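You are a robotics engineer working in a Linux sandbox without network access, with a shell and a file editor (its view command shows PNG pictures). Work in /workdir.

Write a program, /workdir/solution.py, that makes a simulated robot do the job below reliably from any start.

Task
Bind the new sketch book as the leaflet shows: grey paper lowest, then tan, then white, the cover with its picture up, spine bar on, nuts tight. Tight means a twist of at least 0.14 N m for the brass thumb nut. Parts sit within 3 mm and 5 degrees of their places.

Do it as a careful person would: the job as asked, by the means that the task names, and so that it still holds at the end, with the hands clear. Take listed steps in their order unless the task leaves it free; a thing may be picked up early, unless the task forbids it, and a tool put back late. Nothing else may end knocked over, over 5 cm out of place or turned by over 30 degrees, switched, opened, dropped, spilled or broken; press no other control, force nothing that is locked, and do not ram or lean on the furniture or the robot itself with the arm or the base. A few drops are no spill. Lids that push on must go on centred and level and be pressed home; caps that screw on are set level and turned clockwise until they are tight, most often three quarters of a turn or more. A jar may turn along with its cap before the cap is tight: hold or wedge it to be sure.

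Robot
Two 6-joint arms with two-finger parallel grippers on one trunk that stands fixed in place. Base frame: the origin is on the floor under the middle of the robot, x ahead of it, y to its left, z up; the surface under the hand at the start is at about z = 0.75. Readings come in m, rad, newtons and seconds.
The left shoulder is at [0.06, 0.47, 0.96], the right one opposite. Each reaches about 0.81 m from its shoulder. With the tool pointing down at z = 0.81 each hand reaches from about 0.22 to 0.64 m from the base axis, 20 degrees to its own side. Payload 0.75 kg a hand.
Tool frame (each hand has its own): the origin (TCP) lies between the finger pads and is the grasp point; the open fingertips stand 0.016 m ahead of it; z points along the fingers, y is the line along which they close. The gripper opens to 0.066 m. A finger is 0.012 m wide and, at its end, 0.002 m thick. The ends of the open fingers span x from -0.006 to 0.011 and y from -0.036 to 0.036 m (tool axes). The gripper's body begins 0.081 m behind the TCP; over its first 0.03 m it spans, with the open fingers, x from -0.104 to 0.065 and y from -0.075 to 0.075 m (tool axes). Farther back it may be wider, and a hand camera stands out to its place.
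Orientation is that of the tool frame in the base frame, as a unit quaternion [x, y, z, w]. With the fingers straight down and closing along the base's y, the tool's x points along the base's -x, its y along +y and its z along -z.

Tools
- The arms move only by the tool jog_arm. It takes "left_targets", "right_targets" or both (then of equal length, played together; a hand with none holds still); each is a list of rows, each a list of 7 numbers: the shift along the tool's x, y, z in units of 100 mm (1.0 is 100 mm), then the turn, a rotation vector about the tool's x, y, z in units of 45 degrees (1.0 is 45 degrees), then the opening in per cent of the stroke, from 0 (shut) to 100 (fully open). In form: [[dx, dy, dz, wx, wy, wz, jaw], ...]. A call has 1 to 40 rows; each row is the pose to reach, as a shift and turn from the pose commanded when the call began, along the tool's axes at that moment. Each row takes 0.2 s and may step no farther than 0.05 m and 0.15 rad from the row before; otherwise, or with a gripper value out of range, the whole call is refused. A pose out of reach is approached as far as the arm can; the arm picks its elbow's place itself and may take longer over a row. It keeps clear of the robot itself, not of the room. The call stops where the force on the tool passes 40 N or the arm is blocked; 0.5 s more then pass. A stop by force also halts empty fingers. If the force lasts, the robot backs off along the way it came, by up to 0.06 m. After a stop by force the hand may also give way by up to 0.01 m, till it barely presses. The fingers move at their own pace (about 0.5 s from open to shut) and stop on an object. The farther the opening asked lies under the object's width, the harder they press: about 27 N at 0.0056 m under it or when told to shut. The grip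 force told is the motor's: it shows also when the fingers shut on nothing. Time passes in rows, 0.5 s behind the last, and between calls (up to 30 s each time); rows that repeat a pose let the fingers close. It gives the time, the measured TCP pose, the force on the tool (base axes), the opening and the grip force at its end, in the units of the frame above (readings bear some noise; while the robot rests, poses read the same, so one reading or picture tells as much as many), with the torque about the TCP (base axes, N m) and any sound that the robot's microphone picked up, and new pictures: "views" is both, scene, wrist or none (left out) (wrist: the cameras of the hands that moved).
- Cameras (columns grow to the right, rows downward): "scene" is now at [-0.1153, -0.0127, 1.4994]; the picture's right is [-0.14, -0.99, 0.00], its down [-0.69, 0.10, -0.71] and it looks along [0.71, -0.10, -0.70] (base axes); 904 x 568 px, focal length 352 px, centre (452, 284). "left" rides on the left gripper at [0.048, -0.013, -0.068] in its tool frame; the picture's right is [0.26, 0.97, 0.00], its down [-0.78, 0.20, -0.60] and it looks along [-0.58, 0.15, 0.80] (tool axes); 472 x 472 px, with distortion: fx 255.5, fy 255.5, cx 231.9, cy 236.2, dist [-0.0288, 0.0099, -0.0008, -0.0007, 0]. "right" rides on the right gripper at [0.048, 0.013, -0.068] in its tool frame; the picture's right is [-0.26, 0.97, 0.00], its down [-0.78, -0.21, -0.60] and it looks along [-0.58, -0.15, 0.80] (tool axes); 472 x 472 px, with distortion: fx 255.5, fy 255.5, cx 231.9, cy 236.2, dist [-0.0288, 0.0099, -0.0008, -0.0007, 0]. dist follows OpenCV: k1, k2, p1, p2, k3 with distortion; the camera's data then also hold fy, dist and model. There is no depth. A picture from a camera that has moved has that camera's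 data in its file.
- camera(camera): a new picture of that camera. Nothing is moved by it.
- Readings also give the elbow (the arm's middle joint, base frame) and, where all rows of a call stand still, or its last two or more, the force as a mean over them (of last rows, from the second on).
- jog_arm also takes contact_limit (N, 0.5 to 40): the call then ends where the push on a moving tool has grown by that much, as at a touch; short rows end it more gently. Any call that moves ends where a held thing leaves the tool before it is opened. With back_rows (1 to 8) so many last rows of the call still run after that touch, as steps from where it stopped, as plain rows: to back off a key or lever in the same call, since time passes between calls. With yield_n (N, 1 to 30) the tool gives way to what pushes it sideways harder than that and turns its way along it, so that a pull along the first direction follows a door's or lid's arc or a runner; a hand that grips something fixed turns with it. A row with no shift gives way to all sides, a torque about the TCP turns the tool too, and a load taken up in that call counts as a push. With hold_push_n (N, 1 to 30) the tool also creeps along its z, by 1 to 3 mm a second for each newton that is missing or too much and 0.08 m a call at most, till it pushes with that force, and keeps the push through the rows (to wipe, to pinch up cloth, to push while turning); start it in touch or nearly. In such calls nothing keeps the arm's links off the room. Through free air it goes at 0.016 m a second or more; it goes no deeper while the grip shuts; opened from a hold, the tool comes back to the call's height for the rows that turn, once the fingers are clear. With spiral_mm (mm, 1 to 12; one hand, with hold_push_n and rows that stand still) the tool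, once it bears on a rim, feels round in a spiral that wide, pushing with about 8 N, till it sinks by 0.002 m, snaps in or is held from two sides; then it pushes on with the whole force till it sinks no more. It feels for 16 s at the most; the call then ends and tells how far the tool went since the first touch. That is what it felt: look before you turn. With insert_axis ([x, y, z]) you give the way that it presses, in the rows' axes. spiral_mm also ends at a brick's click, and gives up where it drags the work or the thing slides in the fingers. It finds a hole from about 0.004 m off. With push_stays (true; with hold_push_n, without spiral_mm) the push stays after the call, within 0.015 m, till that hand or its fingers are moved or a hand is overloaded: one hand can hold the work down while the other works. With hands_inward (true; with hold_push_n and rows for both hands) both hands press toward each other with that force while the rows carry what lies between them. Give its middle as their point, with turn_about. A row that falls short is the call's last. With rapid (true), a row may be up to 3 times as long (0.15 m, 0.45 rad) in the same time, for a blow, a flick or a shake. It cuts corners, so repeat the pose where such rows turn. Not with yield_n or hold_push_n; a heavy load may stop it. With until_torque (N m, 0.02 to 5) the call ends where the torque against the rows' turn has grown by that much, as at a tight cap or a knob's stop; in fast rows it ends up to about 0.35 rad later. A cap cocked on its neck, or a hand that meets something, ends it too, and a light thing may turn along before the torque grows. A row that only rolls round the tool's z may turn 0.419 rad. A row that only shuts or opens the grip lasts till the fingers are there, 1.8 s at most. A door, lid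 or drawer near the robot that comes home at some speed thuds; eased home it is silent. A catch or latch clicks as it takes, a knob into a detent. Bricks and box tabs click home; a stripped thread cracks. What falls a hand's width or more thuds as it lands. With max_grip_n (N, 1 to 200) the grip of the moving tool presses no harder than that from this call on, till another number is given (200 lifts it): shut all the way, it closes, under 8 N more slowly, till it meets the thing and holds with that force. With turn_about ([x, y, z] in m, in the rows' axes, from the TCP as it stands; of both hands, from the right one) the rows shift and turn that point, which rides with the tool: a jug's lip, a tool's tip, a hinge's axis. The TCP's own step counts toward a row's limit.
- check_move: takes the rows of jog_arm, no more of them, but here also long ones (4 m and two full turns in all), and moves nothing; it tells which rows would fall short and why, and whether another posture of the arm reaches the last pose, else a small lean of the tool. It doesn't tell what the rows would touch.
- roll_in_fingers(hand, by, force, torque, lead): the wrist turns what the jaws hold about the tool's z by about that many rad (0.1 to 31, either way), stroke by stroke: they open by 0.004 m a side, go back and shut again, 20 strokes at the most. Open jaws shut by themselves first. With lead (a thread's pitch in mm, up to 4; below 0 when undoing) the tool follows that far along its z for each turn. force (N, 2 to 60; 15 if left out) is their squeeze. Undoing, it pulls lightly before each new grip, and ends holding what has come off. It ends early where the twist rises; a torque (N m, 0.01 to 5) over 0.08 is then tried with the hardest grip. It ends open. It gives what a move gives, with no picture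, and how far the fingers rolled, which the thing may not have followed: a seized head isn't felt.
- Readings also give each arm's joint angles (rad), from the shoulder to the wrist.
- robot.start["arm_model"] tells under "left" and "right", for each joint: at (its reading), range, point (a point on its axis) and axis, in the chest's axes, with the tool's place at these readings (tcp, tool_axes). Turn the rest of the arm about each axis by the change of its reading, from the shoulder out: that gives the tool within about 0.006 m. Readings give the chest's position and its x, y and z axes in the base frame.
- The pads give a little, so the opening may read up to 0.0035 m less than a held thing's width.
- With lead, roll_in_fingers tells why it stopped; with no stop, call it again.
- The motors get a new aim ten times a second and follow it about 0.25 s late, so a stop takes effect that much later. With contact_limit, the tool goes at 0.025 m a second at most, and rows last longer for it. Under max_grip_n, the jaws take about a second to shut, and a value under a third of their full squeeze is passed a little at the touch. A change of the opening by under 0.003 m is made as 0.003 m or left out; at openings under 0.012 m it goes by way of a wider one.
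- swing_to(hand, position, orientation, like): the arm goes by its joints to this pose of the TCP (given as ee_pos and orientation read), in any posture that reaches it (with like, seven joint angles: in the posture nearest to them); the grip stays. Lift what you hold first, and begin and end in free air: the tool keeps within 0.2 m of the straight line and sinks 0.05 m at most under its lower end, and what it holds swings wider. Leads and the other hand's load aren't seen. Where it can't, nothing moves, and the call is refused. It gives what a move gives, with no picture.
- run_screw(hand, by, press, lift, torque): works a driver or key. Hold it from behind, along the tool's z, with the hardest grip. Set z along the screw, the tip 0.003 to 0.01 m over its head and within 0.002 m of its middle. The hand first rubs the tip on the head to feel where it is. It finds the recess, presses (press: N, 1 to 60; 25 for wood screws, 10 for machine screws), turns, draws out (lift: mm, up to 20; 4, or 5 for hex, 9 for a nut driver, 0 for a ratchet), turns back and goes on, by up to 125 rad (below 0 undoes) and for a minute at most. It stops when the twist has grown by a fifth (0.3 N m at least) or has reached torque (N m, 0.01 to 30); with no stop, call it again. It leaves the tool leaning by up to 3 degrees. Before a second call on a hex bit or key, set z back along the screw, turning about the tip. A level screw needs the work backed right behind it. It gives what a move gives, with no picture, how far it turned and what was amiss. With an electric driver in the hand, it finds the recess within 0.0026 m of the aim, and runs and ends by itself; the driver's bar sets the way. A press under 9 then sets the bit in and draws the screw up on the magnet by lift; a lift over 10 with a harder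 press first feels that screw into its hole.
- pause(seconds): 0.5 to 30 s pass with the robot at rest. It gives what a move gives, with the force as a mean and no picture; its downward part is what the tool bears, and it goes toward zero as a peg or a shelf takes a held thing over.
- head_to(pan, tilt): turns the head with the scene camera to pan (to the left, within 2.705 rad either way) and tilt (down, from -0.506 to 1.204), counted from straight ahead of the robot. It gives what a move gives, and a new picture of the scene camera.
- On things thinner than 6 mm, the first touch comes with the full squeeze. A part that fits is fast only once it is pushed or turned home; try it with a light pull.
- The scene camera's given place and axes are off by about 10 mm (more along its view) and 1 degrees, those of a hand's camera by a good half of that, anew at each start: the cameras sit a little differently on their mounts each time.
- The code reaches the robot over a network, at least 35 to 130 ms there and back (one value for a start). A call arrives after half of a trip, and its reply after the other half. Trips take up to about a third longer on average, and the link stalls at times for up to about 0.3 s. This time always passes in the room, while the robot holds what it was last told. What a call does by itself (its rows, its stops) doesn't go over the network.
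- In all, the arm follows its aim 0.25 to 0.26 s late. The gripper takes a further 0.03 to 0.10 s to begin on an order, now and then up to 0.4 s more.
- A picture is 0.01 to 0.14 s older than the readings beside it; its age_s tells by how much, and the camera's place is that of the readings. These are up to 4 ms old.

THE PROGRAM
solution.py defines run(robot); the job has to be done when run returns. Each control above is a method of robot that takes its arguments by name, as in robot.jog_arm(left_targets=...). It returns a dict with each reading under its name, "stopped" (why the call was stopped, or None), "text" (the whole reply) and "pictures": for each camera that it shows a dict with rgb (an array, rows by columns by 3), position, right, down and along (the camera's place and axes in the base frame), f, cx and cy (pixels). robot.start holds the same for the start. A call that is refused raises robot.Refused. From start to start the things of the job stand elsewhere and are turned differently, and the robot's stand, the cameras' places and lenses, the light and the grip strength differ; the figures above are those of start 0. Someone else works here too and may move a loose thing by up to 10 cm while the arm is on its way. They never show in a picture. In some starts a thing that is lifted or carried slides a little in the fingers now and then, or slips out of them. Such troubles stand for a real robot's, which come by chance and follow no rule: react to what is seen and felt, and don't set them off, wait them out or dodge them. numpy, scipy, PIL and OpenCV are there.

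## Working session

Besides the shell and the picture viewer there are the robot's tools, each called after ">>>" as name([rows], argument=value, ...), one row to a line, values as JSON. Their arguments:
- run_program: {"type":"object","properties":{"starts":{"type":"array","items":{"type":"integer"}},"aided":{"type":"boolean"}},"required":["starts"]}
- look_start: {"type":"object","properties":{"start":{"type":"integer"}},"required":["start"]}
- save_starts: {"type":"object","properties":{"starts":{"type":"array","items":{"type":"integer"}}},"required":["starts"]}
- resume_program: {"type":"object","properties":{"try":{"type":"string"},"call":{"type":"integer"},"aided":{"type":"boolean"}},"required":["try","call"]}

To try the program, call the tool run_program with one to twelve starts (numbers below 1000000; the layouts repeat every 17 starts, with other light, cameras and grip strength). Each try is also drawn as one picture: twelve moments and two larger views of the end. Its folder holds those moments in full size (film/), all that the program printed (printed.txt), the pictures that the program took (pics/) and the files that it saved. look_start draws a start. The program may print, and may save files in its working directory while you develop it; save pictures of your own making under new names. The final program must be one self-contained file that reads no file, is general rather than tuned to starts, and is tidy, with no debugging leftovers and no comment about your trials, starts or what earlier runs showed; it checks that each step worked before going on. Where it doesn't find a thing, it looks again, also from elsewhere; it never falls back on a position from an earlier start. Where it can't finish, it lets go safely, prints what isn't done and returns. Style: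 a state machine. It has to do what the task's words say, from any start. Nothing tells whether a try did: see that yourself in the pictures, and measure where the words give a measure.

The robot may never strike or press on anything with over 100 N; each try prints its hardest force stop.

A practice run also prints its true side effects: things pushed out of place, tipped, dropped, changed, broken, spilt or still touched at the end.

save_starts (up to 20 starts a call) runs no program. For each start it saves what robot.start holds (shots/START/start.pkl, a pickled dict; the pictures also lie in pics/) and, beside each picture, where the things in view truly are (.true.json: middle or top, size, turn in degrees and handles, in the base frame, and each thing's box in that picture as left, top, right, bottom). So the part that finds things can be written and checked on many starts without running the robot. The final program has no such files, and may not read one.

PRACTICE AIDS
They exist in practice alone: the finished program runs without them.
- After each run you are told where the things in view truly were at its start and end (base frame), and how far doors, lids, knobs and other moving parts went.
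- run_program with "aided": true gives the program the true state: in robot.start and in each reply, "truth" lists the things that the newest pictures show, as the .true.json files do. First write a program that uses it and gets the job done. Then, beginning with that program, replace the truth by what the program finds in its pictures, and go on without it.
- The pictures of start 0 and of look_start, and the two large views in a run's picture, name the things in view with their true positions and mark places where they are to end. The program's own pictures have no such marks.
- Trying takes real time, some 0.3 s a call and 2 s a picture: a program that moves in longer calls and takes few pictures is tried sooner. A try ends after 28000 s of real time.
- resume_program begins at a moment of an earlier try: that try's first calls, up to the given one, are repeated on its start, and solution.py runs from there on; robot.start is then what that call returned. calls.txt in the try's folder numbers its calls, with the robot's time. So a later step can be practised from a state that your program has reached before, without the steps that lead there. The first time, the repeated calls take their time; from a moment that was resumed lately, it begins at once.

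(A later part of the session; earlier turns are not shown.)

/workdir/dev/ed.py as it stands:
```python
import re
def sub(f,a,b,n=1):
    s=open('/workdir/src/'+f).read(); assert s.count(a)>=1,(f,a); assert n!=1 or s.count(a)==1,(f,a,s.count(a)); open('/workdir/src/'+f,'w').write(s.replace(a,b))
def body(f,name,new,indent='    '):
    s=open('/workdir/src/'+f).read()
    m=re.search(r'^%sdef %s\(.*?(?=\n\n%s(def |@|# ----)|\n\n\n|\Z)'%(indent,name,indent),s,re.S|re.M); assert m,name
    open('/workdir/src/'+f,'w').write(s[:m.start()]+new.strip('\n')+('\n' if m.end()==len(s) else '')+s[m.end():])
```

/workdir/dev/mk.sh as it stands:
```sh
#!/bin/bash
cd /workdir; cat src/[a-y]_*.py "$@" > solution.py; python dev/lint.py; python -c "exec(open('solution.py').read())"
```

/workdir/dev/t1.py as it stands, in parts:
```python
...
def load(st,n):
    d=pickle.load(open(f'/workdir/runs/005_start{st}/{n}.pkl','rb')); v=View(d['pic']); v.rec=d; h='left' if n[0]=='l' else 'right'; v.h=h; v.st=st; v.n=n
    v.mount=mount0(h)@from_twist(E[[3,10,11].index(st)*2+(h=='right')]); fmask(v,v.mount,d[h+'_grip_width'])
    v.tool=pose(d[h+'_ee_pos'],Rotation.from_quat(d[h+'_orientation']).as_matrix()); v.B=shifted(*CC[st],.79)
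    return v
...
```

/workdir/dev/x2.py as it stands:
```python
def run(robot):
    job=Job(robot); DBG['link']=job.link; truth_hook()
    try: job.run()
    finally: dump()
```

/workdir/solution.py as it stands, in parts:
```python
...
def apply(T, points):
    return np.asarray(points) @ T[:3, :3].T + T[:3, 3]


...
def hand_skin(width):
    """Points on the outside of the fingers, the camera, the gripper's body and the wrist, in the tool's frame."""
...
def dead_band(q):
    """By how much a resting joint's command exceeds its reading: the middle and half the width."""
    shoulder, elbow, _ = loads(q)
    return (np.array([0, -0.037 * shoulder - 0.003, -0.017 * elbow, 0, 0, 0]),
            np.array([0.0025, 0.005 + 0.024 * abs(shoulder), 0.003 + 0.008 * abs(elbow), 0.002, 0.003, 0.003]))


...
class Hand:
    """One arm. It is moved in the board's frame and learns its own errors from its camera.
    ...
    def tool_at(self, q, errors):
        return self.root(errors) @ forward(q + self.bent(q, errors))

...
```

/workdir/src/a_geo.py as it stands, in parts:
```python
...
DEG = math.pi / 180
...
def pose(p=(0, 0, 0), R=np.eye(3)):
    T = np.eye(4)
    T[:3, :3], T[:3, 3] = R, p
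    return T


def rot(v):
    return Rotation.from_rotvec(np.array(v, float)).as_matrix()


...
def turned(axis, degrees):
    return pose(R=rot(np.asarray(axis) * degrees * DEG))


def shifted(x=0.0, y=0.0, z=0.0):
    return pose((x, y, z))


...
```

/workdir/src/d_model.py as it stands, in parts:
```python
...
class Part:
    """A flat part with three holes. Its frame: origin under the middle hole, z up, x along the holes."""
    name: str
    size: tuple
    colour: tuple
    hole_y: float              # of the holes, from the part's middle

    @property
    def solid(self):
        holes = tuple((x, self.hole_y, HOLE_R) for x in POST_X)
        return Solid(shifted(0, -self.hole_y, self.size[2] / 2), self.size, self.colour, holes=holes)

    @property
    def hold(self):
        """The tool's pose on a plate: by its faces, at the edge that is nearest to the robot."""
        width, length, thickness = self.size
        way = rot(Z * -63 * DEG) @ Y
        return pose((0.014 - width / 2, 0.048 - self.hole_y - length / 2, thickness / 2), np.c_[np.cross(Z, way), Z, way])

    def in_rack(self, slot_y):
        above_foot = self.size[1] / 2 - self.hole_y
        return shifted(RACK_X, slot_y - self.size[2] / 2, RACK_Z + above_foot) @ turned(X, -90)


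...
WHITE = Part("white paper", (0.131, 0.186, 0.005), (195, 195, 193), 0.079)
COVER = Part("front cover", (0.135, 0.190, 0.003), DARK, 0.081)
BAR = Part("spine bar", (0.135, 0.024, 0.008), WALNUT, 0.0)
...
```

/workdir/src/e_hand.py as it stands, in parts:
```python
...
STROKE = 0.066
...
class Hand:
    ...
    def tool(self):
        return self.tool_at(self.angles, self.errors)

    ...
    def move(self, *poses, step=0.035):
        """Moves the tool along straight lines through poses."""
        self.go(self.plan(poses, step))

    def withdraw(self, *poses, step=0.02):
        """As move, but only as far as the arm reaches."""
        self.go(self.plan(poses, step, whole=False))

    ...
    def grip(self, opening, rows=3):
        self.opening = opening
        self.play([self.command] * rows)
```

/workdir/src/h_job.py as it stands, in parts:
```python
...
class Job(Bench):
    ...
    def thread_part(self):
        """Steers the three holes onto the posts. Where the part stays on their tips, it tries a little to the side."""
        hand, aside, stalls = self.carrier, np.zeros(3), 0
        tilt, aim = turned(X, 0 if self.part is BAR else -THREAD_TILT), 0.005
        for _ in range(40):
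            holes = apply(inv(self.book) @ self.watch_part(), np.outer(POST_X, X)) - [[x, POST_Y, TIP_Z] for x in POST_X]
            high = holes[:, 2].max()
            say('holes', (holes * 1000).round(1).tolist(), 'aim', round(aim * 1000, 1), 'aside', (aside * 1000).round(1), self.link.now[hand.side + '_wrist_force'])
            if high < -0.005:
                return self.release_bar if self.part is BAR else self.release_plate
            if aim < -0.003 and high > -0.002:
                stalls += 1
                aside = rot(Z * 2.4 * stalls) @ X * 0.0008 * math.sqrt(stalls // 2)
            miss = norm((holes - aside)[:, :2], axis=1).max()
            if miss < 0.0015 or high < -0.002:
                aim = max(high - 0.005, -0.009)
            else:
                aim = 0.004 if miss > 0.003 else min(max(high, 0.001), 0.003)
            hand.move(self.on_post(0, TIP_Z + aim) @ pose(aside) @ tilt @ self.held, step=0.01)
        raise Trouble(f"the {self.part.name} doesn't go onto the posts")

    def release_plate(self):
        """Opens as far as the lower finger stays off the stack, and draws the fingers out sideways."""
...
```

View /workdir/runs/033_start9/film.png

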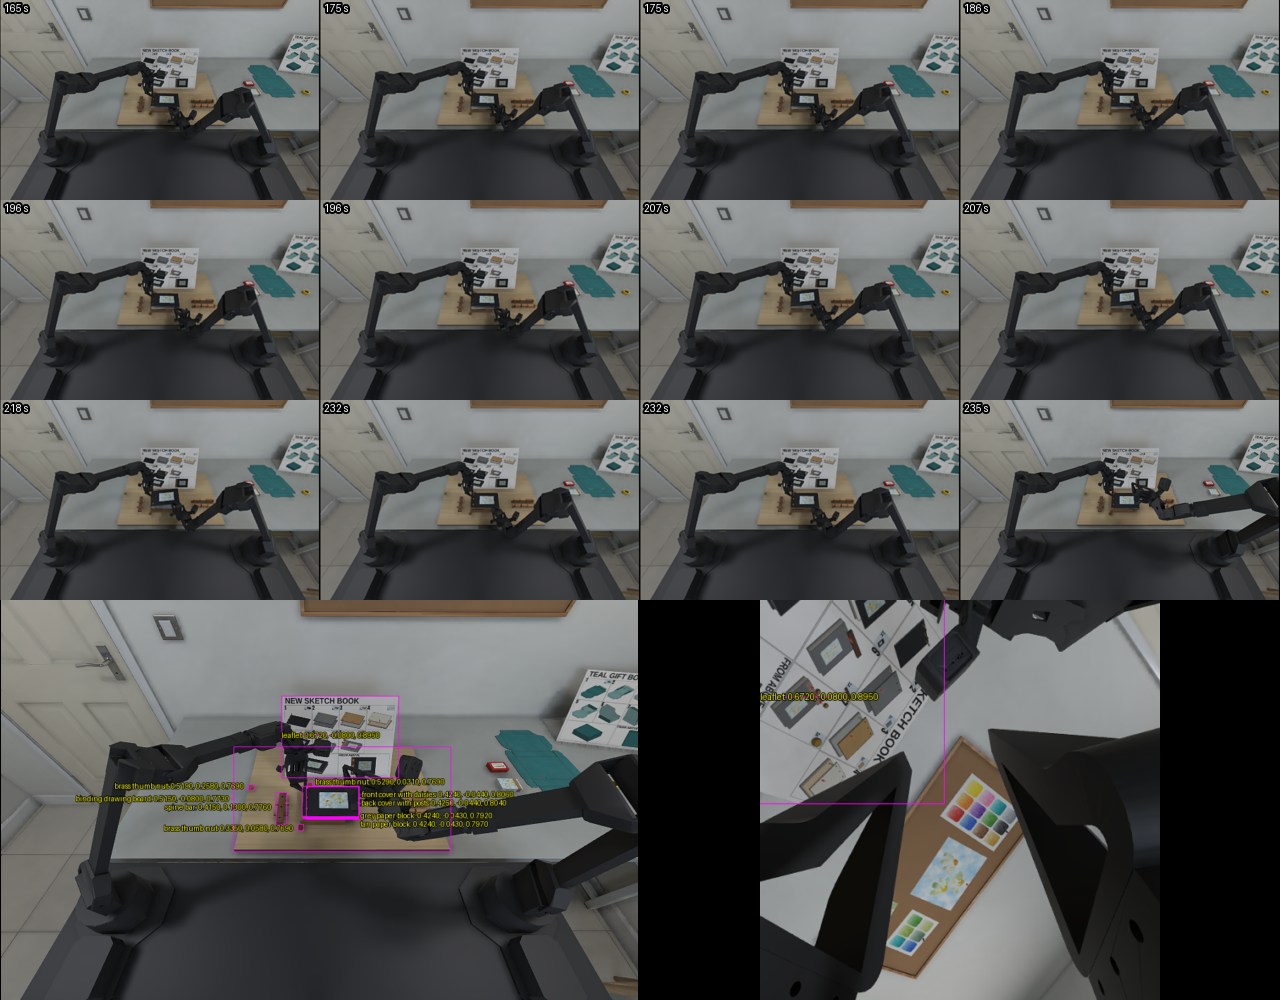

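```bash
cd /workdir && grep -A8 "def hold" runs/028_start0/solution.py | head -12; grep -A16 "def release_plate" runs/028_start0/solution.py; grep -n "THREAD_TILT\|tilt" runs/028_start0/solution.py | head; for d in runs/0[123]*; do echo $d $(grep -h "in hand\|TROUBLE" $d/log.txt 2>/dev/null | grep -v "pitch" | awk '{print}' | cut -c1-110 | tr '\n' ';' | cut -c1-700); done | tail -32
```

```text
    def holds(self, width, within=0.003):
        return self.link.now[self.side + "_finger_force"] > 3 and abs(self.width + 0.0007 - width) < min(within, width * 0.6)

    def bent(self, q, errors):
        return errors[self.JOINTS] + np.insert(errors[self.SAG] * loads(q), [0, 2, 3], 0)

    def root(self, errors):
        return inv(self.board @ from_twist(errors[self.BOARD])) @ self.shoulder

    def release_plate(self):
        hand = self.right
        hand.grip(np.clip(2 * (hand.tool[2, 3] - self.stack_z - 0.02), 0.02, STROKE), rows=4)
        self.held = None
        out = shifted(x=-0.055, z=0.003) @ hand.tool
        hand.move(out, step=0.008)
        hand.move(shifted(-0.01, 0, 0.05) @ out, shifted(-0.01, 0, 0.22) @ out @ turned(Z, -45))
        return self.check_part

    def check_part(self):
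        """Looks whether the part lies flat in its place."""
        part = self.part
        for T in (WATCH, SIDE_VIEW, shifted(-0.03, 0, 0.04) @ WATCH):
            if norm(to_twist(inv(self.left.tool) @ T)) > 0.02:
                self.left.opening = STROKE
                self.travel(T)
            lying = [part.solid.at(self.on_post(0, self.stack_z))]
945:    for tilt, height in NUT_RESTS.items():
947:        for way in range(0, 360, 30) if tilt % 180 else [0]:
948:            fits = [find_nut(view, scenery, shifted(*p) @ turned(Z, way) @ turned(Y, tilt), 0.002, 10 * bool(tilt % 180))
950:            merit = np.mean([fit.merit for fit in fits]) + 0.03 * (tilt == 0)
951:            if tilt == 180:
1116:THREAD_TILT = 9
1193:        pan, tilt = HEAD_POSES[self.troubles % len(HEAD_POSES)]
1194:        self.link.call("head_to", pan=pan, tilt=tilt)
1301:        tilt, aim = turned(X, 0 if self.part is BAR else -THREAD_TILT), 0.005
1316:            hand.move(self.on_post(0, TIP_Z + aim) @ pose(aside) @ tilt @ self.held, step=0.01)
runs/015_start3
runs/016_start0
runs/016_start14
runs/016_start2
runs/016_start4
runs/016_start6
runs/016_start9
runs/017_start2 [121 155s] TROUBLE the right hand can't reach [-0.119 -0.231 0.286];
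runs/018_start2 [134 174s] in hand [-0.2 -1.8 0.0 | -0.7 0.2 -0.0] [ 2.6 0.2 14.7];[168 214s] width 0.019 in hand [-0.2 0.1 0.7 | -0.0 0.1 0.1] [ 0.2 -0.1 12.3] 0.73;
runs/019_start2
runs/020_start2
runs/021_start2
runs/022_start2
runs/023_start2
runs/024_start2 [166 210s] in hand [0.1 1.0 0.6 | 0.1 0.0 0.3] [ 3.5 -1. 13.3] 0.79;[186 227s] TROUBLE the book isn't seen on the jig;
runs/025_start2
runs/026_start2 [205 276s] TROUBLE the nut isn't seen on its post;
runs/027_start2
runs/028_start0 [33 51s] in hand [-7.5 2.2 -0.5 | -0.2 0.2 3.0] [ -44.5 -142.2 3.4];[58 84s] in hand [3.0 -3.2 -1.9 | 0.3 0.3 -0.6] [ -47.6 -136.7 4. ];[85 116s] in hand [-9.2 3.4 -2.4 | -0.7 -0.1 4.1] [ -46.5 -140.3 4.3];[107 145s] in hand [1.3 -2.6 -1.6 | -0.3 0.7 -0.4] [ -47.3 -143.2 2. ];[145 183s] in hand [0.9 0.3 1.1 | 0.5 -0.1 -0.4] [ 1.7 0.2 13.2];[384 542s] TROUBLE the nut isn't seen on its post;[411 581s] TROUBLE the nut isn't seen on its post;[439 622s] TROUBLE the nut isn't seen on its post;[491 704s] TROUBLE the nut isn't seen on its post;[530 762s] TROUBLE the nut isn't seen on its post;[548 787s] TROUBLE the nut isn't seen on its post;[638 912s] TROUBLE the nut isn't seen on its
runs/028_start13 [32 50s] in hand [1.6 -2.4 -1.5 | 0.1 0.3 -0.4] [ -45. -137.6 3.9];[53 80s] in hand [2.3 -2.9 0.1 | 0.4 0.0 -0.2] [ -46.6 -136.8 3.6];[81 113s] in hand [-0.2 -2.1 2.2 | 0.3 -0.1 -0.1] [ -44.2 -138.2 1.1];[109 146s] in hand [2.2 -5.2 1.2 | 1.8 1.7 -0.1] [ -49.1 -138.4 2.8];[140 183s] in hand [0.2 -0.2 0.4 | -1.6 -0.0 -0.1] [ 1.9 -0.3 15.1];[416 618s] TROUBLE it isn't plain how a nut lies;[439 661s] TROUBLE the nut isn't between the fingers;[456 696s] TROUBLE the hand has no room to take a nut;[480 753s] TROUBLE it isn't plain how a nut lies;[494 782s] TROUBLE it isn't plain how a nut lies;[523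 840s] TROUBLE the hand has no room to take a nut;[537 872s] TROUBLE it isn't plain how
runs/028_start14 [31 50s] in hand [2.1 -1.2 -0.2 | -0.0 0.0 -0.5] [ -45.7 -139.2 3.5];[55 83s] in hand [2.0 -1.6 0.4 | 0.1 -0.1 -0.5] [ -45.5 -138.5 3.2];[79 114s] in hand [1.0 -2.2 -3.2 | -0.4 0.2 -0.4] [ -44.6 -137.9 4.6];[104 146s] in hand [1.2 -1.9 -3.7 | -0.4 0.2 -0.5] [ -47.8 -141.8 3.2];[132 181s] in hand [0.2 0.4 -0.7 | -0.3 -0.1 -0.0] [ 2.3 0.2 14.6];[159 224s] TROUBLE the left hand can't reach [-0.198 0.251 0.016];[317 490s] TROUBLE the hand has no room to take a nut;[336 532s] TROUBLE the left hand can't reach [-0.198 0.251 0.016];[352 566s] TROUBLE the hand has no room to take a nut;[371 607s] TROUBLE the left hand can't reach [-0.198 0.251 0.016];[387 642s] TROUBLE the hand ha
runs/028_start2 [31 48s] TROUBLE the right arm was stopped: stopped in row 9 (right hand): the held thing left the tool; the c;
runs/028_start4 [35 54s] in hand [-0.2 -1.6 -0.9 | -0.2 -0.0 -0.2] [ -43.9 -138.9 3.1];[61 88s] in hand [2.5 -2.5 1.1 | 0.7 0.3 -0.5] [ -45.6 -138. 3.1];[85 120s] in hand [0.4 -0.6 -1.3 | -0.4 0.1 -0.2] [ -44.6 -138.3 3. ];[116 156s] in hand [0.6 -3.3 -2.0 | 0.4 0.4 -0.2] [ -46.2 -141.3 4. ];[147 193s] in hand [-0.8 -0.1 0.6 | -0.5 0.2 0.2] [ 1.5 0.1 12.9];[325 462s] TROUBLE the nut isn't seen on its post;[440 633s] TROUBLE the nut isn't seen on its post;[450 655s] TROUBLE the nut isn't seen on its post;[460 676s] TROUBLE the nut isn't seen on its post;[520 786s] TROUBLE the nut isn't seen on its post;
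runs/028_start6 [32 51s] in hand [0.0 -1.4 -1.8 | 0.1 -0.1 -0.1] [ -45.3 -136.6 3.7];[58 88s] in hand [1.3 -1.5 0.0 | -0.0 -0.6 -0.1] [ -46. -137.4 4.2];[83 120s] in hand [1.3 -1.0 -5.1 | -0.9 -0.2 -0.3] [ -46.8 -139.7 5.2];[109 154s] in hand [3.2 -1.2 -4.7 | -0.9 0.1 -0.5] [ -49.6 -142.6 3.9];[136 188s] in hand [-0.0 -0.3 -0.6 | -0.5 -0.0 0.1] [ 1.3 0.2 14.1];
runs/028_start9 [33 52s] in hand [0.3 -2.6 -1.8 | -0.1 0.2 -0.2] [ -44.6 -137.8 4.1];[55 83s] in hand [1.5 -1.6 -3.4 | 0.1 0.5 -0.2] [ -46.6 -138.5 3.4];[84 118s] in hand [-0.1 -1.7 -1.1 | -0.3 -1.1 -0.3] [ -44.1 -136.8 3.7];[108 149s] in hand [0.6 -3.2 -0.0 | -0.1 -0.2 -0.1] [ -48. -141.5 3.5];[136 183s] in hand [0.6 -0.9 0.2 | -0.8 0.1 0.1] [ 2.6 -0.3 14.4];[479 735s] TROUBLE it isn't plain how a nut lies;[493 765s] TROUBLE it isn't plain how a nut lies;[507 795s] TROUBLE it isn't plain how a nut lies;[521 825s] TROUBLE it isn't plain how a nut lies;[535 855s] TROUBLE it isn't plain how a nut lies;[549 886s] TROUBLE it isn't plain how a nut lies;[563 916s] TROUBLE it isn't plain how a nut lie
runs/029_start2
runs/030_start9
runs/031_start2 [32 51s] in hand [0.5 -1.7 -0.8 | -0.3 -0.3 -0.3] [ -41.8 -110.8 3.3];[56 84s] in hand [1.6 -1.6 0.3 | 0.3 -0.1 -0.3] [ -43. -111.1 3. ];[79 115s] in hand [-3.2 -2.0 -0.1 | 0.3 0.4 1.9] [ -43. -109.4 3.1];[115 154s] in hand [0.5 -2.1 -1.0 | -0.3 -0.1 -0.2] [ -45.4 -111.9 1.7];[135 175s] TROUBLE the front cover doesn't lie in its place;
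runs/031_start6 [32 52s] in hand [0.1 -1.1 -2.3 | -0.3 -0.1 0.0] [ -43.2 -109.8 3.9];[55 88s] in hand [1.0 -1.2 -3.1 | -0.2 -0.2 -0.3] [ -45.4 -110.3 4.4];[79 120s] in hand [-2.3 -2.1 2.6 | 0.1 -0.3 -0.2] [ -39.9 -109.5 -0.2];[111 158s] in hand [2.1 -2.8 -8.6 | -0.3 1.4 -0.0] [ -47. -112.5 7.1];[133 180s] TROUBLE the front cover doesn't lie in its place;
runs/031_start9 [31 52s] in hand [0.2 -3.9 -1.1 | 0.1 0.4 -0.3] [ -42.3 -108.2 3.1];[57 87s] in hand [1.5 -1.8 -1.4 | 0.2 0.3 -0.4] [ -44.2 -109.6 3.8];[81 119s] in hand [1.7 -2.9 -1.0 | 0.4 0.5 -0.6] [ -43.7 -110. 3.6];[108 154s] in hand [1.4 -3.2 -3.7 | -0.1 0.5 -0.1] [ -46.3 -112.1 5. ];[126 174s] TROUBLE the front cover doesn't lie in its place;
runs/032_start9
runs/033_start9
```

```bash
cd /workdir && python - <<'E'
import pickle,numpy as np
exec(open('solution.py').read().split("import base64")[0])
M=pickle.load(open('runs/033_start9/moves.pkl','rb'))
s,_=pickle.load(open('runs/033_start9/state134.pkl','rb'))
h=Hand.__new__(Hand); h.__dict__.update(s['hands']['right'])
for m in M:
    if m['side']=='right' and (181<m['t']<191 or 222<m['t']<230):
        T=h.tool_at(m['q'],h.errors); C=h.tool_at(m['c']-dead_band(m['c'])[0],h.errors)
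        P=apply(T,hand_skin(round(m['w'],3)))
        print(round(m['t'],1),m['n'],round(m['w'],4),(T[:3,3]*1000).round(1),(C[:3,3]*1000).round(1),'low',(P[P[:,2].argmin()]*1000).round(1), (m['c']-m['q']).round(3), dead_band(m['q'])[1].round(3)[:3])
E
```

```text
181.6 8 0.0023 [-54.4 -42.1  82.1] [-53.9 -43.7  91.2] low [-143.6  -54.7    6.8] [-0.004 -0.044  0.011 -0.005 -0.006 -0.002] [0.002 0.017 0.004]
182.8 1 0.0023 [-55.7 -43.6  75.3] [-57.9 -43.1  64.7] low [-144.6  -56.9   -0.3] [ 0.006  0.003 -0.01   0.004  0.002  0.001] [0.002 0.017 0.004]
184.1 2 0.002 [-55.8 -43.3  75.8] [-58.6 -43.6  58.1] low [-144.5  -56.7   -0. ] [ 0.006  0.025 -0.015  0.    -0.008  0.013] [0.002 0.017 0.004]
186.1 4 0.0406 [-55.4 -42.6  77.8] [-58.6 -43.6  58.1] low [-143.5  -56.     1.3] [ 0.006  0.027 -0.013  0.    -0.005  0.02 ] [0.002 0.017 0.004]
187.9 6 0.042 [-96.1 -41.8  85. ] [-100.2  -42.6   83.3] low [-184.1  -54.5    8.3] [ 0.011 -0.014  0.004  0.005 -0.013  0.016] [0.002 0.017 0.004]
190.5 9 0.042 [-112.9  -41.7  304.8] [-111.4  -40.9  306. ] low [-171.3 -112.6  231.6] [-0.007 -0.017 -0.005 -0.018  0.006  0.022] [0.002 0.014 0.005]
223.3 1 0.0023 [-56.2 -42.3  83.7] [-56.  -44.4  84.7] low [-145.3  -55.8    8.3] [-0.004 -0.028  0.007 -0.007  0.     0.009] [0.002 0.017 0.004]
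224.4 1 0.002 [-55.5 -43.7  79.5] [-55.8 -44.7  66.6] low [-144.4  -56.7    4. ] [-0.001  0.013 -0.012 -0.004 -0.008  0.012] [0.002 0.017 0.004]
225.6 1 0.002 [-54.4 -43.3  75.5] [-55.5 -44.4  62.8] low [-143.8  -55.9    0.5] [ 0.002  0.015 -0.013  0.    -0.013  0.011] [0.002 0.017 0.004]
226.9 2 0.002 [-54.1 -43.2  74.2] [-55.9 -43.4  58. ] low [-143.3  -55.4   -1. ] [ 0.002  0.023 -0.016 -0.006 -0.012  0.015] [0.002 0.017 0.004]
229.8 4 0.036 [-53.9 -42.9  74.7] [-55.9 -43.4  58. ] low [-142.9  -55.5   -0.9] [ 0.002  0.023 -0.015 -0.006 -0.011  0.021] [0.002 0.017 0.004]
```

```bash
cd /workdir && grep -n "THREAD_TILT\|tilt, aim" runs/031_start9/solution.py; grep -A12 "def release_plate" runs/031_start9/solution.py; grep -A6 "def hold(" runs/031_start9/solution.py; for r in 031_start9 031_start6 031_start2 028_start0 028_start4 028_start6; do echo $r $(awk '/== thread_part/{n=0} /holes/{n++} /== release_/{printf "%d ", n}' runs/$r/log.txt); done
```

```text
1352:        tilt, aim = turned(X, {BAR.name: 0, COVER.name: -12}.get(self.part.name, -9)), 0.005
    def release_plate(self):
        """Opens as far as the lower finger stays off the stack, and draws the fingers out sideways."""
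        hand = self.right
        depth = (hand.tool @ shifted(z=0.016))[0, 3] + COVER.size[0] / 2
        hand.grip(np.clip(2 * (hand.tool[2, 3] - self.stack_z - 0.5 * depth - 0.002), 0.018, STROKE), rows=4)
        self.held = None
        out = shifted(x=-depth - 0.018, z=0.003) @ hand.tool
        hand.move(out, step=0.008)
        hand.withdraw(shifted(-0.01, 0, 0.05) @ out, shifted(-0.01, 0, 0.22) @ out @ turned(Z, -45), step=0.035)
        return self.check_part

    def check_part(self):
        """Looks whether the part lies flat in its place."""
031_start9 5 5 6 4
031_start6 4 5 9 6
031_start2 4 4 11 5
028_start0 5 6 4 10 4
028_start4 5 4 8 5 9
028_start6 5 5 5 4 4
```

```bash
cd /workdir && python - <<'E'
exec(open('dev/ed.py').read())
sub('src/d_model.py',"""    hole_y: float              # of the holes, from the part's middle
""","""    hole_y: float              # of the holes, from the part's middle
    grip_y: float = 0          # of the fingers on a plate, from its holes
""")
sub('src/d_model.py',"""        width, length, thickness = self.size
        way = rot(Z * -63 * DEG) @ Y
        return pose((0.014 - width / 2, 0.048 - self.hole_y - length / 2, thickness / 2), np.c_[np.cross(Z, way), Z, way])""","""        way = rot(Z * -63 * DEG) @ Y
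        return pose((0.016 - self.size[0] / 2, self.grip_y, self.size[2] / 2), np.c_[np.cross(Z, way), Z, way])""")
s=open('src/d_model.py').read()
s=s.replace("0.079)","0.079, -0.125)").replace("DARK, 0.081)","DARK, 0.081, -0.143)")
open('src/d_model.py','w').write(s)
sub('src/h_job.py',"THREAD_TILT = 9","THREAD_TILT = 10                  # of a plate on the posts, which keeps the gripper's body off the board")
sub('src/h_job.py',"aim = max(high - 0.005, -0.009)","aim = max(high - 0.005, -0.008)")
body('src/h_job.py','release_plate','''    def release_plate(self):
        """Opens as far as the lower finger stays off the stack, and draws the fingers out sideways.

        The cover lies so high that it would tip off a post that way, so the fingers leave it over its free end.
        """
        hand = self.right
        over = (hand.tool @ shifted(z=0.016))[:2, 3] + np.array(COVER.size[:2]) / 2
        hand.grip(np.clip(2 * (hand.tool[2, 3] - self.stack_z - 0.5 * over[0]), 0.018, STROKE), rows=4)
        self.held = None
        out = (shifted(y=-over[1] - 0.025) if self.part is COVER else shifted(x=-over[0] - 0.018)) @ hand.tool
        hand.move(out, step=0.008)
        hand.withdraw(shifted(-0.01, 0, 0.05) @ out, shifted(-0.01, 0, 0.22) @ out @ turned(Z, -45), step=0.035)
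        return self.check_part
''')
E
grep -n -A16 "def release_plate" src/h_job.py; dev/mk.sh dev/z_debug.py dev/x2.py
```

```text
239:    def release_plate(self):
240-        """Opens as far as the lower finger stays off the stack, and draws the fingers out sideways."""
241-        hand = self.right
242-        hand.move(shifted(z=0.046 - (hand.tool @ inv(self.held))[2, 3]) @ hand.tool, step=0.005)
243-        say('lowered', tw(inv(self.on_post(0, self.stack_z)) @ hand.tool @ inv(self.held)))
244-        depth = (hand.tool @ shifted(z=0.016))[0, 3] + COVER.size[0] / 2
245-        hand.grip(np.clip(2 * (hand.tool[2, 3] - self.stack_z - 0.5 * depth), 0.018, STROKE), rows=4)
246-        self.held = None
247-        out = shifted(x=-depth - 0.018) @ hand.tool
248-        hand.move(out, step=0.008)
249-        hand.withdraw(shifted(-0.01, 0, 0.05) @ out, shifted(-0.01, 0, 0.22) @ out @ turned(Z, -45), step=0.035)
250-        return self.check_part
251-
252-    def check_part(self):
253-        """Looks whether the part lies flat in its place."""
254-        part = self.part
255-        for T in (WATCH, SIDE_VIEW, shifted(-0.03, 0, 0.04) @ WATCH):Traceback (most recent call last):
  File "<stdin>", line 2, in <module>
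  File "<string>", line 3, in sub
FileNotFoundError: [Errno 2] No such file or directory: '/workdir/src/src/d_model.py'
```

>>> run_program(starts=[9,6,2,13], aided=true)

```text
start 9: the program crashed; ended at 123 s after 85 calls; force stops 0; side effects: sb white is still touched; sb white does not stay where it was left; picture: runs/034_start9/film.png
truly, at the start (base frame, m): back cover with posts middle [0.425, -0.045, 0.804], turned -90.0 degrees; grey paper block middle [0.415, -0.295, 0.86], turned 163.0 degrees; tan paper block middle [0.415, -0.385, 0.86], turned 139.0 degrees; white paper block middle [0.415, -0.25, 0.86], turned 147.0 degrees; front cover with daisies middle [0.415, -0.338, 0.863], turned 90.0 degrees; spine bar middle [0.415, 0.13, 0.776], turned -90.0 degrees; brass thumb nut middle [0.519, 0.258, 0.769], turned 148.0 degrees; brass thumb nut middle [0.529, 0.031, 0.769], turned -48.0 degrees; brass thumb nut middle [0.335, 0.058, 0.769], turned 4.0 degrees; binding drawing board middle [0.515, -0.08, 0.773], turned -90.0 degrees; leaflet middle [0.672, -0.08, 0.895], turned -90.0 degrees
truly, at the end (base frame, m): back cover with posts middle [0.425, -0.045, 0.804], turned -90.0 degrees; grey paper block middle [0.424, -0.043, 0.792], turned -90.0 degrees; tan paper block middle [0.423, -0.043, 0.797], turned -91.0 degrees; white paper block middle [0.426, -0.103, 0.929], turned -90.0 degrees; front cover with daisies middle [0.415, -0.338, 0.863], turned 90.0 degrees; spine bar middle [0.415, 0.13, 0.776], turned -90.0 degrees; brass thumb nut middle [0.519, 0.258, 0.769], turned 148.0 degrees; brass thumb nut middle [0.529, 0.031, 0.769], turned -48.0 degrees; brass thumb nut middle [0.335, 0.058, 0.769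], turned 4.0 degrees; binding drawing board middle [0.515, -0.08, 0.773], turned -90.0 degrees; leaflet middle [0.672, -0.08, 0.895], turned -90.0 degrees
Traceback (most recent call last):
  File "solution.py", line 1885, in run
    try: job.run()
         ~~~~~~~^^
  File "solution.py", line 1197, in run
    state = state()
  File "solution.py", line 1362, in bring_plate
    self.watch_part(wide=True)
    ~~~~~~~~~~~~~~~^^^^^^^^^^^
  File "solution.py", line 1347, in watch_part
    fit = find(view, [part.solid], self.scenery(but=part) + fingers, guess, sigma, samples)
  File "solution.py", line 379, in find
    fit = locate(view, model, placed(back, scenery), back @ guess, sigma, samples, spacing)
  File "solution.py", line 1843, in locate
    fit=_locate(view,model,others,guess,sigma,*a,**k)
  File "solution.py", line 365, in locate
    score = edges.score(guess, z @ sigma.T, reach) - 0.003 * (z * z).sum(1)
            ~~~~~~~~~~~^^^^^^^^^^^^^^^^^^^^^^^^^^^
  File "solution.py", line 277, in score
    steps = self.view.colours(pixels + side, reach / 2) - self.view.colours(pixels - side, reach / 2)
            ~~~~~~~~~~~~~~~~~^^^^^^^^^^^^^^^^^^^^^^^^^^
  File "solution.py", line 235, in colours
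    values = cv2.remap(self._blurred[blur], grid, None, cv2.INTER_LINEAR, borderMode=cv2.BORDER_REPLICATE)
cv2.error: OpenCV(4.12.0) /io/opencv/modules/imgproc/src/imgwarp.cpp:1713: error: (-215:Assertion failed) dst.cols < SHRT_MAX && dst.rows < SHRT_MAX && src.cols < SHRT_MAX && src.rows < SHRT_MAX in function 'remap'

start 6: the program ran to its end; ended at 832 s after 583 calls; force stops 0; side effects: none; picture: runs/034_start6/film.png
truly, at the start (base frame, m): back cover with posts middle [0.425, -0.095, 0.804], turned -90.0 degrees; grey paper block middle [0.415, -0.345, 0.86], turned 167.0 degrees; tan paper block middle [0.415, -0.435, 0.86], turned 143.0 degrees; white paper block middle [0.415, -0.3, 0.86], turned 152.0 degrees; front cover with daisies middle [0.415, -0.388, 0.863], turned 90.0 degrees; spine bar middle [0.415, 0.08, 0.776], turned -90.0 degrees; brass thumb nut middle [0.299, 0.025, 0.769], turned -146.0 degrees; brass thumb nut middle [0.373, 0.123, 0.769], turned 121.0 degrees; brass thumb nut middle [0.422, 0.293, 0.756], turned 125.0 degrees; binding drawing board middle [0.515, -0.13, 0.773], turned -90.0 degrees; leaflet middle [0.672, -0.13, 0.895], turned -90.0 degrees
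truly, at the end (base frame, m): back cover with posts middle [0.422, -0.089, 0.804], turned -91.0 degrees; grey paper block middle [0.422, -0.087, 0.792], turned -91.0 degrees; tan paper block middle [0.422, -0.087, 0.797], turned -92.0 degrees; white paper block middle [0.421, -0.087, 0.802], turned -92.0 degrees; front cover with daisies middle [0.422, -0.089, 0.806], turned -91.0 degrees; spine bar middle [0.423, -0.007, 0.811], turned -90.0 degrees; brass thumb nut middle [0.377, -0.007, 0.821], turned -98.0 degrees; brass thumb nut middle [0.424, -0.008, 0.821], turned 103.0 degrees; brass thumb nut middle [0.471, -0.008, 0.821], turned 112.0 degrees; binding drawing board middle [0.513, -0.124, 0.773], turned -90.0 degrees; daisy card set middle [0.54, -0.807, 0.759], turned -93.0 degrees; red paint tin middle [0.64, -0.807, 0.76], turned -87.0 degrees
The sketch book is bound.

start 2: the program crashed; ended at 84 s after 56 calls; force stops 0; side effects: sb tan is still touched; sb tan does not stay where it was left; picture: runs/034_start2/film.png
truly, at the start (base frame, m): back cover with posts middle [0.525, 0.005, 0.804], turned -90.0 degrees; grey paper block middle [0.515, -0.245, 0.86], turned 165.0 degrees; tan paper block middle [0.515, -0.335, 0.86], turned 140.0 degrees; white paper block middle [0.515, -0.2, 0.86], turned 149.0 degrees; front cover with daisies middle [0.515, -0.288, 0.863], turned 90.0 degrees; spine bar middle [0.515, 0.18, 0.776], turned -90.0 degrees; brass thumb nut middle [0.56, 0.352, 0.756], turned 87.0 degrees; brass thumb nut middle [0.664, 0.227, 0.769], turned 48.0 degrees; brass thumb nut middle [0.408, 0.152, 0.769], turned 110.0 degrees; binding drawing board middle [0.615, -0.03, 0.773], turned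 -90.0 degrees; daisy card set middle [0.64, -0.707, 0.759], turned -93.0 degrees
truly, at the end (base frame, m): back cover with posts middle [0.526, 0.007, 0.804], turned -90.0 degrees; grey paper block middle [0.525, 0.008, 0.792], turned -90.0 degrees; tan paper block middle [0.5, -0.027, 0.904], turned -97.0 degrees; white paper block middle [0.516, -0.198, 0.86], turned -178.0 degrees; front cover with daisies middle [0.516, -0.288, 0.862], turned 174.0 degrees; spine bar middle [0.517, 0.182, 0.776], turned -90.0 degrees; brass thumb nut middle [0.56, 0.352, 0.756], turned 87.0 degrees; brass thumb nut middle [0.666, 0.228, 0.769], turned 48.0 degrees; brass thumb nut middle [0.41, 0.154, 0.769], turned 110.0 degrees; binding drawing board middle [0.617, -0.029, 0.773], turned -90.0 degrees; leaflet middle [0.773, -0.029, 0.895], turned -90.0 degrees
Traceback (most recent call last):
  File "solution.py", line 1885, in run
    try: job.run()
         ~~~~~~~^^
  File "solution.py", line 1197, in run
    state = state()
  File "solution.py", line 1362, in bring_plate
    self.watch_part(wide=True)
    ~~~~~~~~~~~~~~~^^^^^^^^^^^
  File "solution.py", line 1347, in watch_part
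    fit = find(view, [part.solid], self.scenery(but=part) + fingers, guess, sigma, samples)
  File "solution.py", line 379, in find
    fit = locate(view, model, placed(back, scenery), back @ guess, sigma, samples, spacing)
  File "solution.py", line 1843, in locate
    fit=_locate(view,model,others,guess,sigma,*a,**k)
  File "solution.py", line 365, in locate
    score = edges.score(guess, z @ sigma.T, reach) - 0.003 * (z * z).sum(1)
            ~~~~~~~~~~~^^^^^^^^^^^^^^^^^^^^^^^^^^^
  File "solution.py", line 277, in score
    steps = self.view.colours(pixels + side, reach / 2) - self.view.colours(pixels - side, reach / 2)
            ~~~~~~~~~~~~~~~~~^^^^^^^^^^^^^^^^^^^^^^^^^^
  File "solution.py", line 235, in colours
    values = cv2.remap(self._blurred[blur], grid, None, cv2.INTER_LINEAR, borderMode=cv2.BORDER_REPLICATE)
cv2.error: OpenCV(4.12.0) /io/opencv/modules/imgproc/src/imgwarp.cpp:1713: error: (-215:Assertion failed) dst.cols < SHRT_MAX && dst.rows < SHRT_MAX && src.cols < SHRT_MAX && src.rows < SHRT_MAX in function 'remap'

start 13: the program ran to its end; ended at 835 s after 578 calls; force stops 0; side effects: none; picture: runs/034_start13/film.png
truly, at the start (base frame, m): back cover with posts middle [0.475, 0.055, 0.804], turned -90.0 degrees; grey paper block middle [0.465, -0.195, 0.86], turned 163.0 degrees; tan paper block middle [0.465, -0.285, 0.86], turned 138.0 degrees; white paper block middle [0.465, -0.15, 0.86], turned 146.0 degrees; front cover with daisies middle [0.465, -0.238, 0.863], turned 90.0 degrees; spine bar middle [0.465, 0.23, 0.776], turned -90.0 degrees; brass thumb nut middle [0.496, 0.275, 0.769], turned 105.0 degrees; brass thumb nut middle [0.591, 0.108, 0.769], turned -78.0 degrees; brass thumb nut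 middle [0.555, 0.19, 0.769], turned 120.0 degrees; daisy card set middle [0.59, -0.657, 0.759], turned -93.0 degrees; red paint tin middle [0.69, -0.657, 0.76], turned -87.0 degrees; binding drawing board middle [0.565, 0.02, 0.773], turned -90.0 degrees
truly, at the end (base frame, m): back cover with posts middle [0.468, 0.059, 0.804], turned -90.0 degrees; grey paper block middle [0.468, 0.06, 0.792], turned -90.0 degrees; tan paper block middle [0.469, 0.06, 0.797], turned -90.0 degrees; white paper block middle [0.467, 0.061, 0.802], turned -90.0 degrees; front cover with daisies middle [0.468, 0.058, 0.806], turned -90.0 degrees; spine bar middle [0.468, 0.139, 0.811], turned -90.0 degrees; brass thumb nut middle [0.515, 0.14, 0.821], turned 95.0 degrees; brass thumb nut middle [0.421, 0.14, 0.821], turned 55.0 degrees; brass thumb nut middle [0.468, 0.14, 0.821], turned 110.0 degrees; daisy card set middle [0.59, -0.657, 0.759], turned -93.0 degrees; red paint tin middle [0.69, -0.657, 0.76], turned -87.0 degrees; binding drawing board middle [0.559, 0.025, 0.773], turned -89.0 degrees
The sketch book is bound.
```

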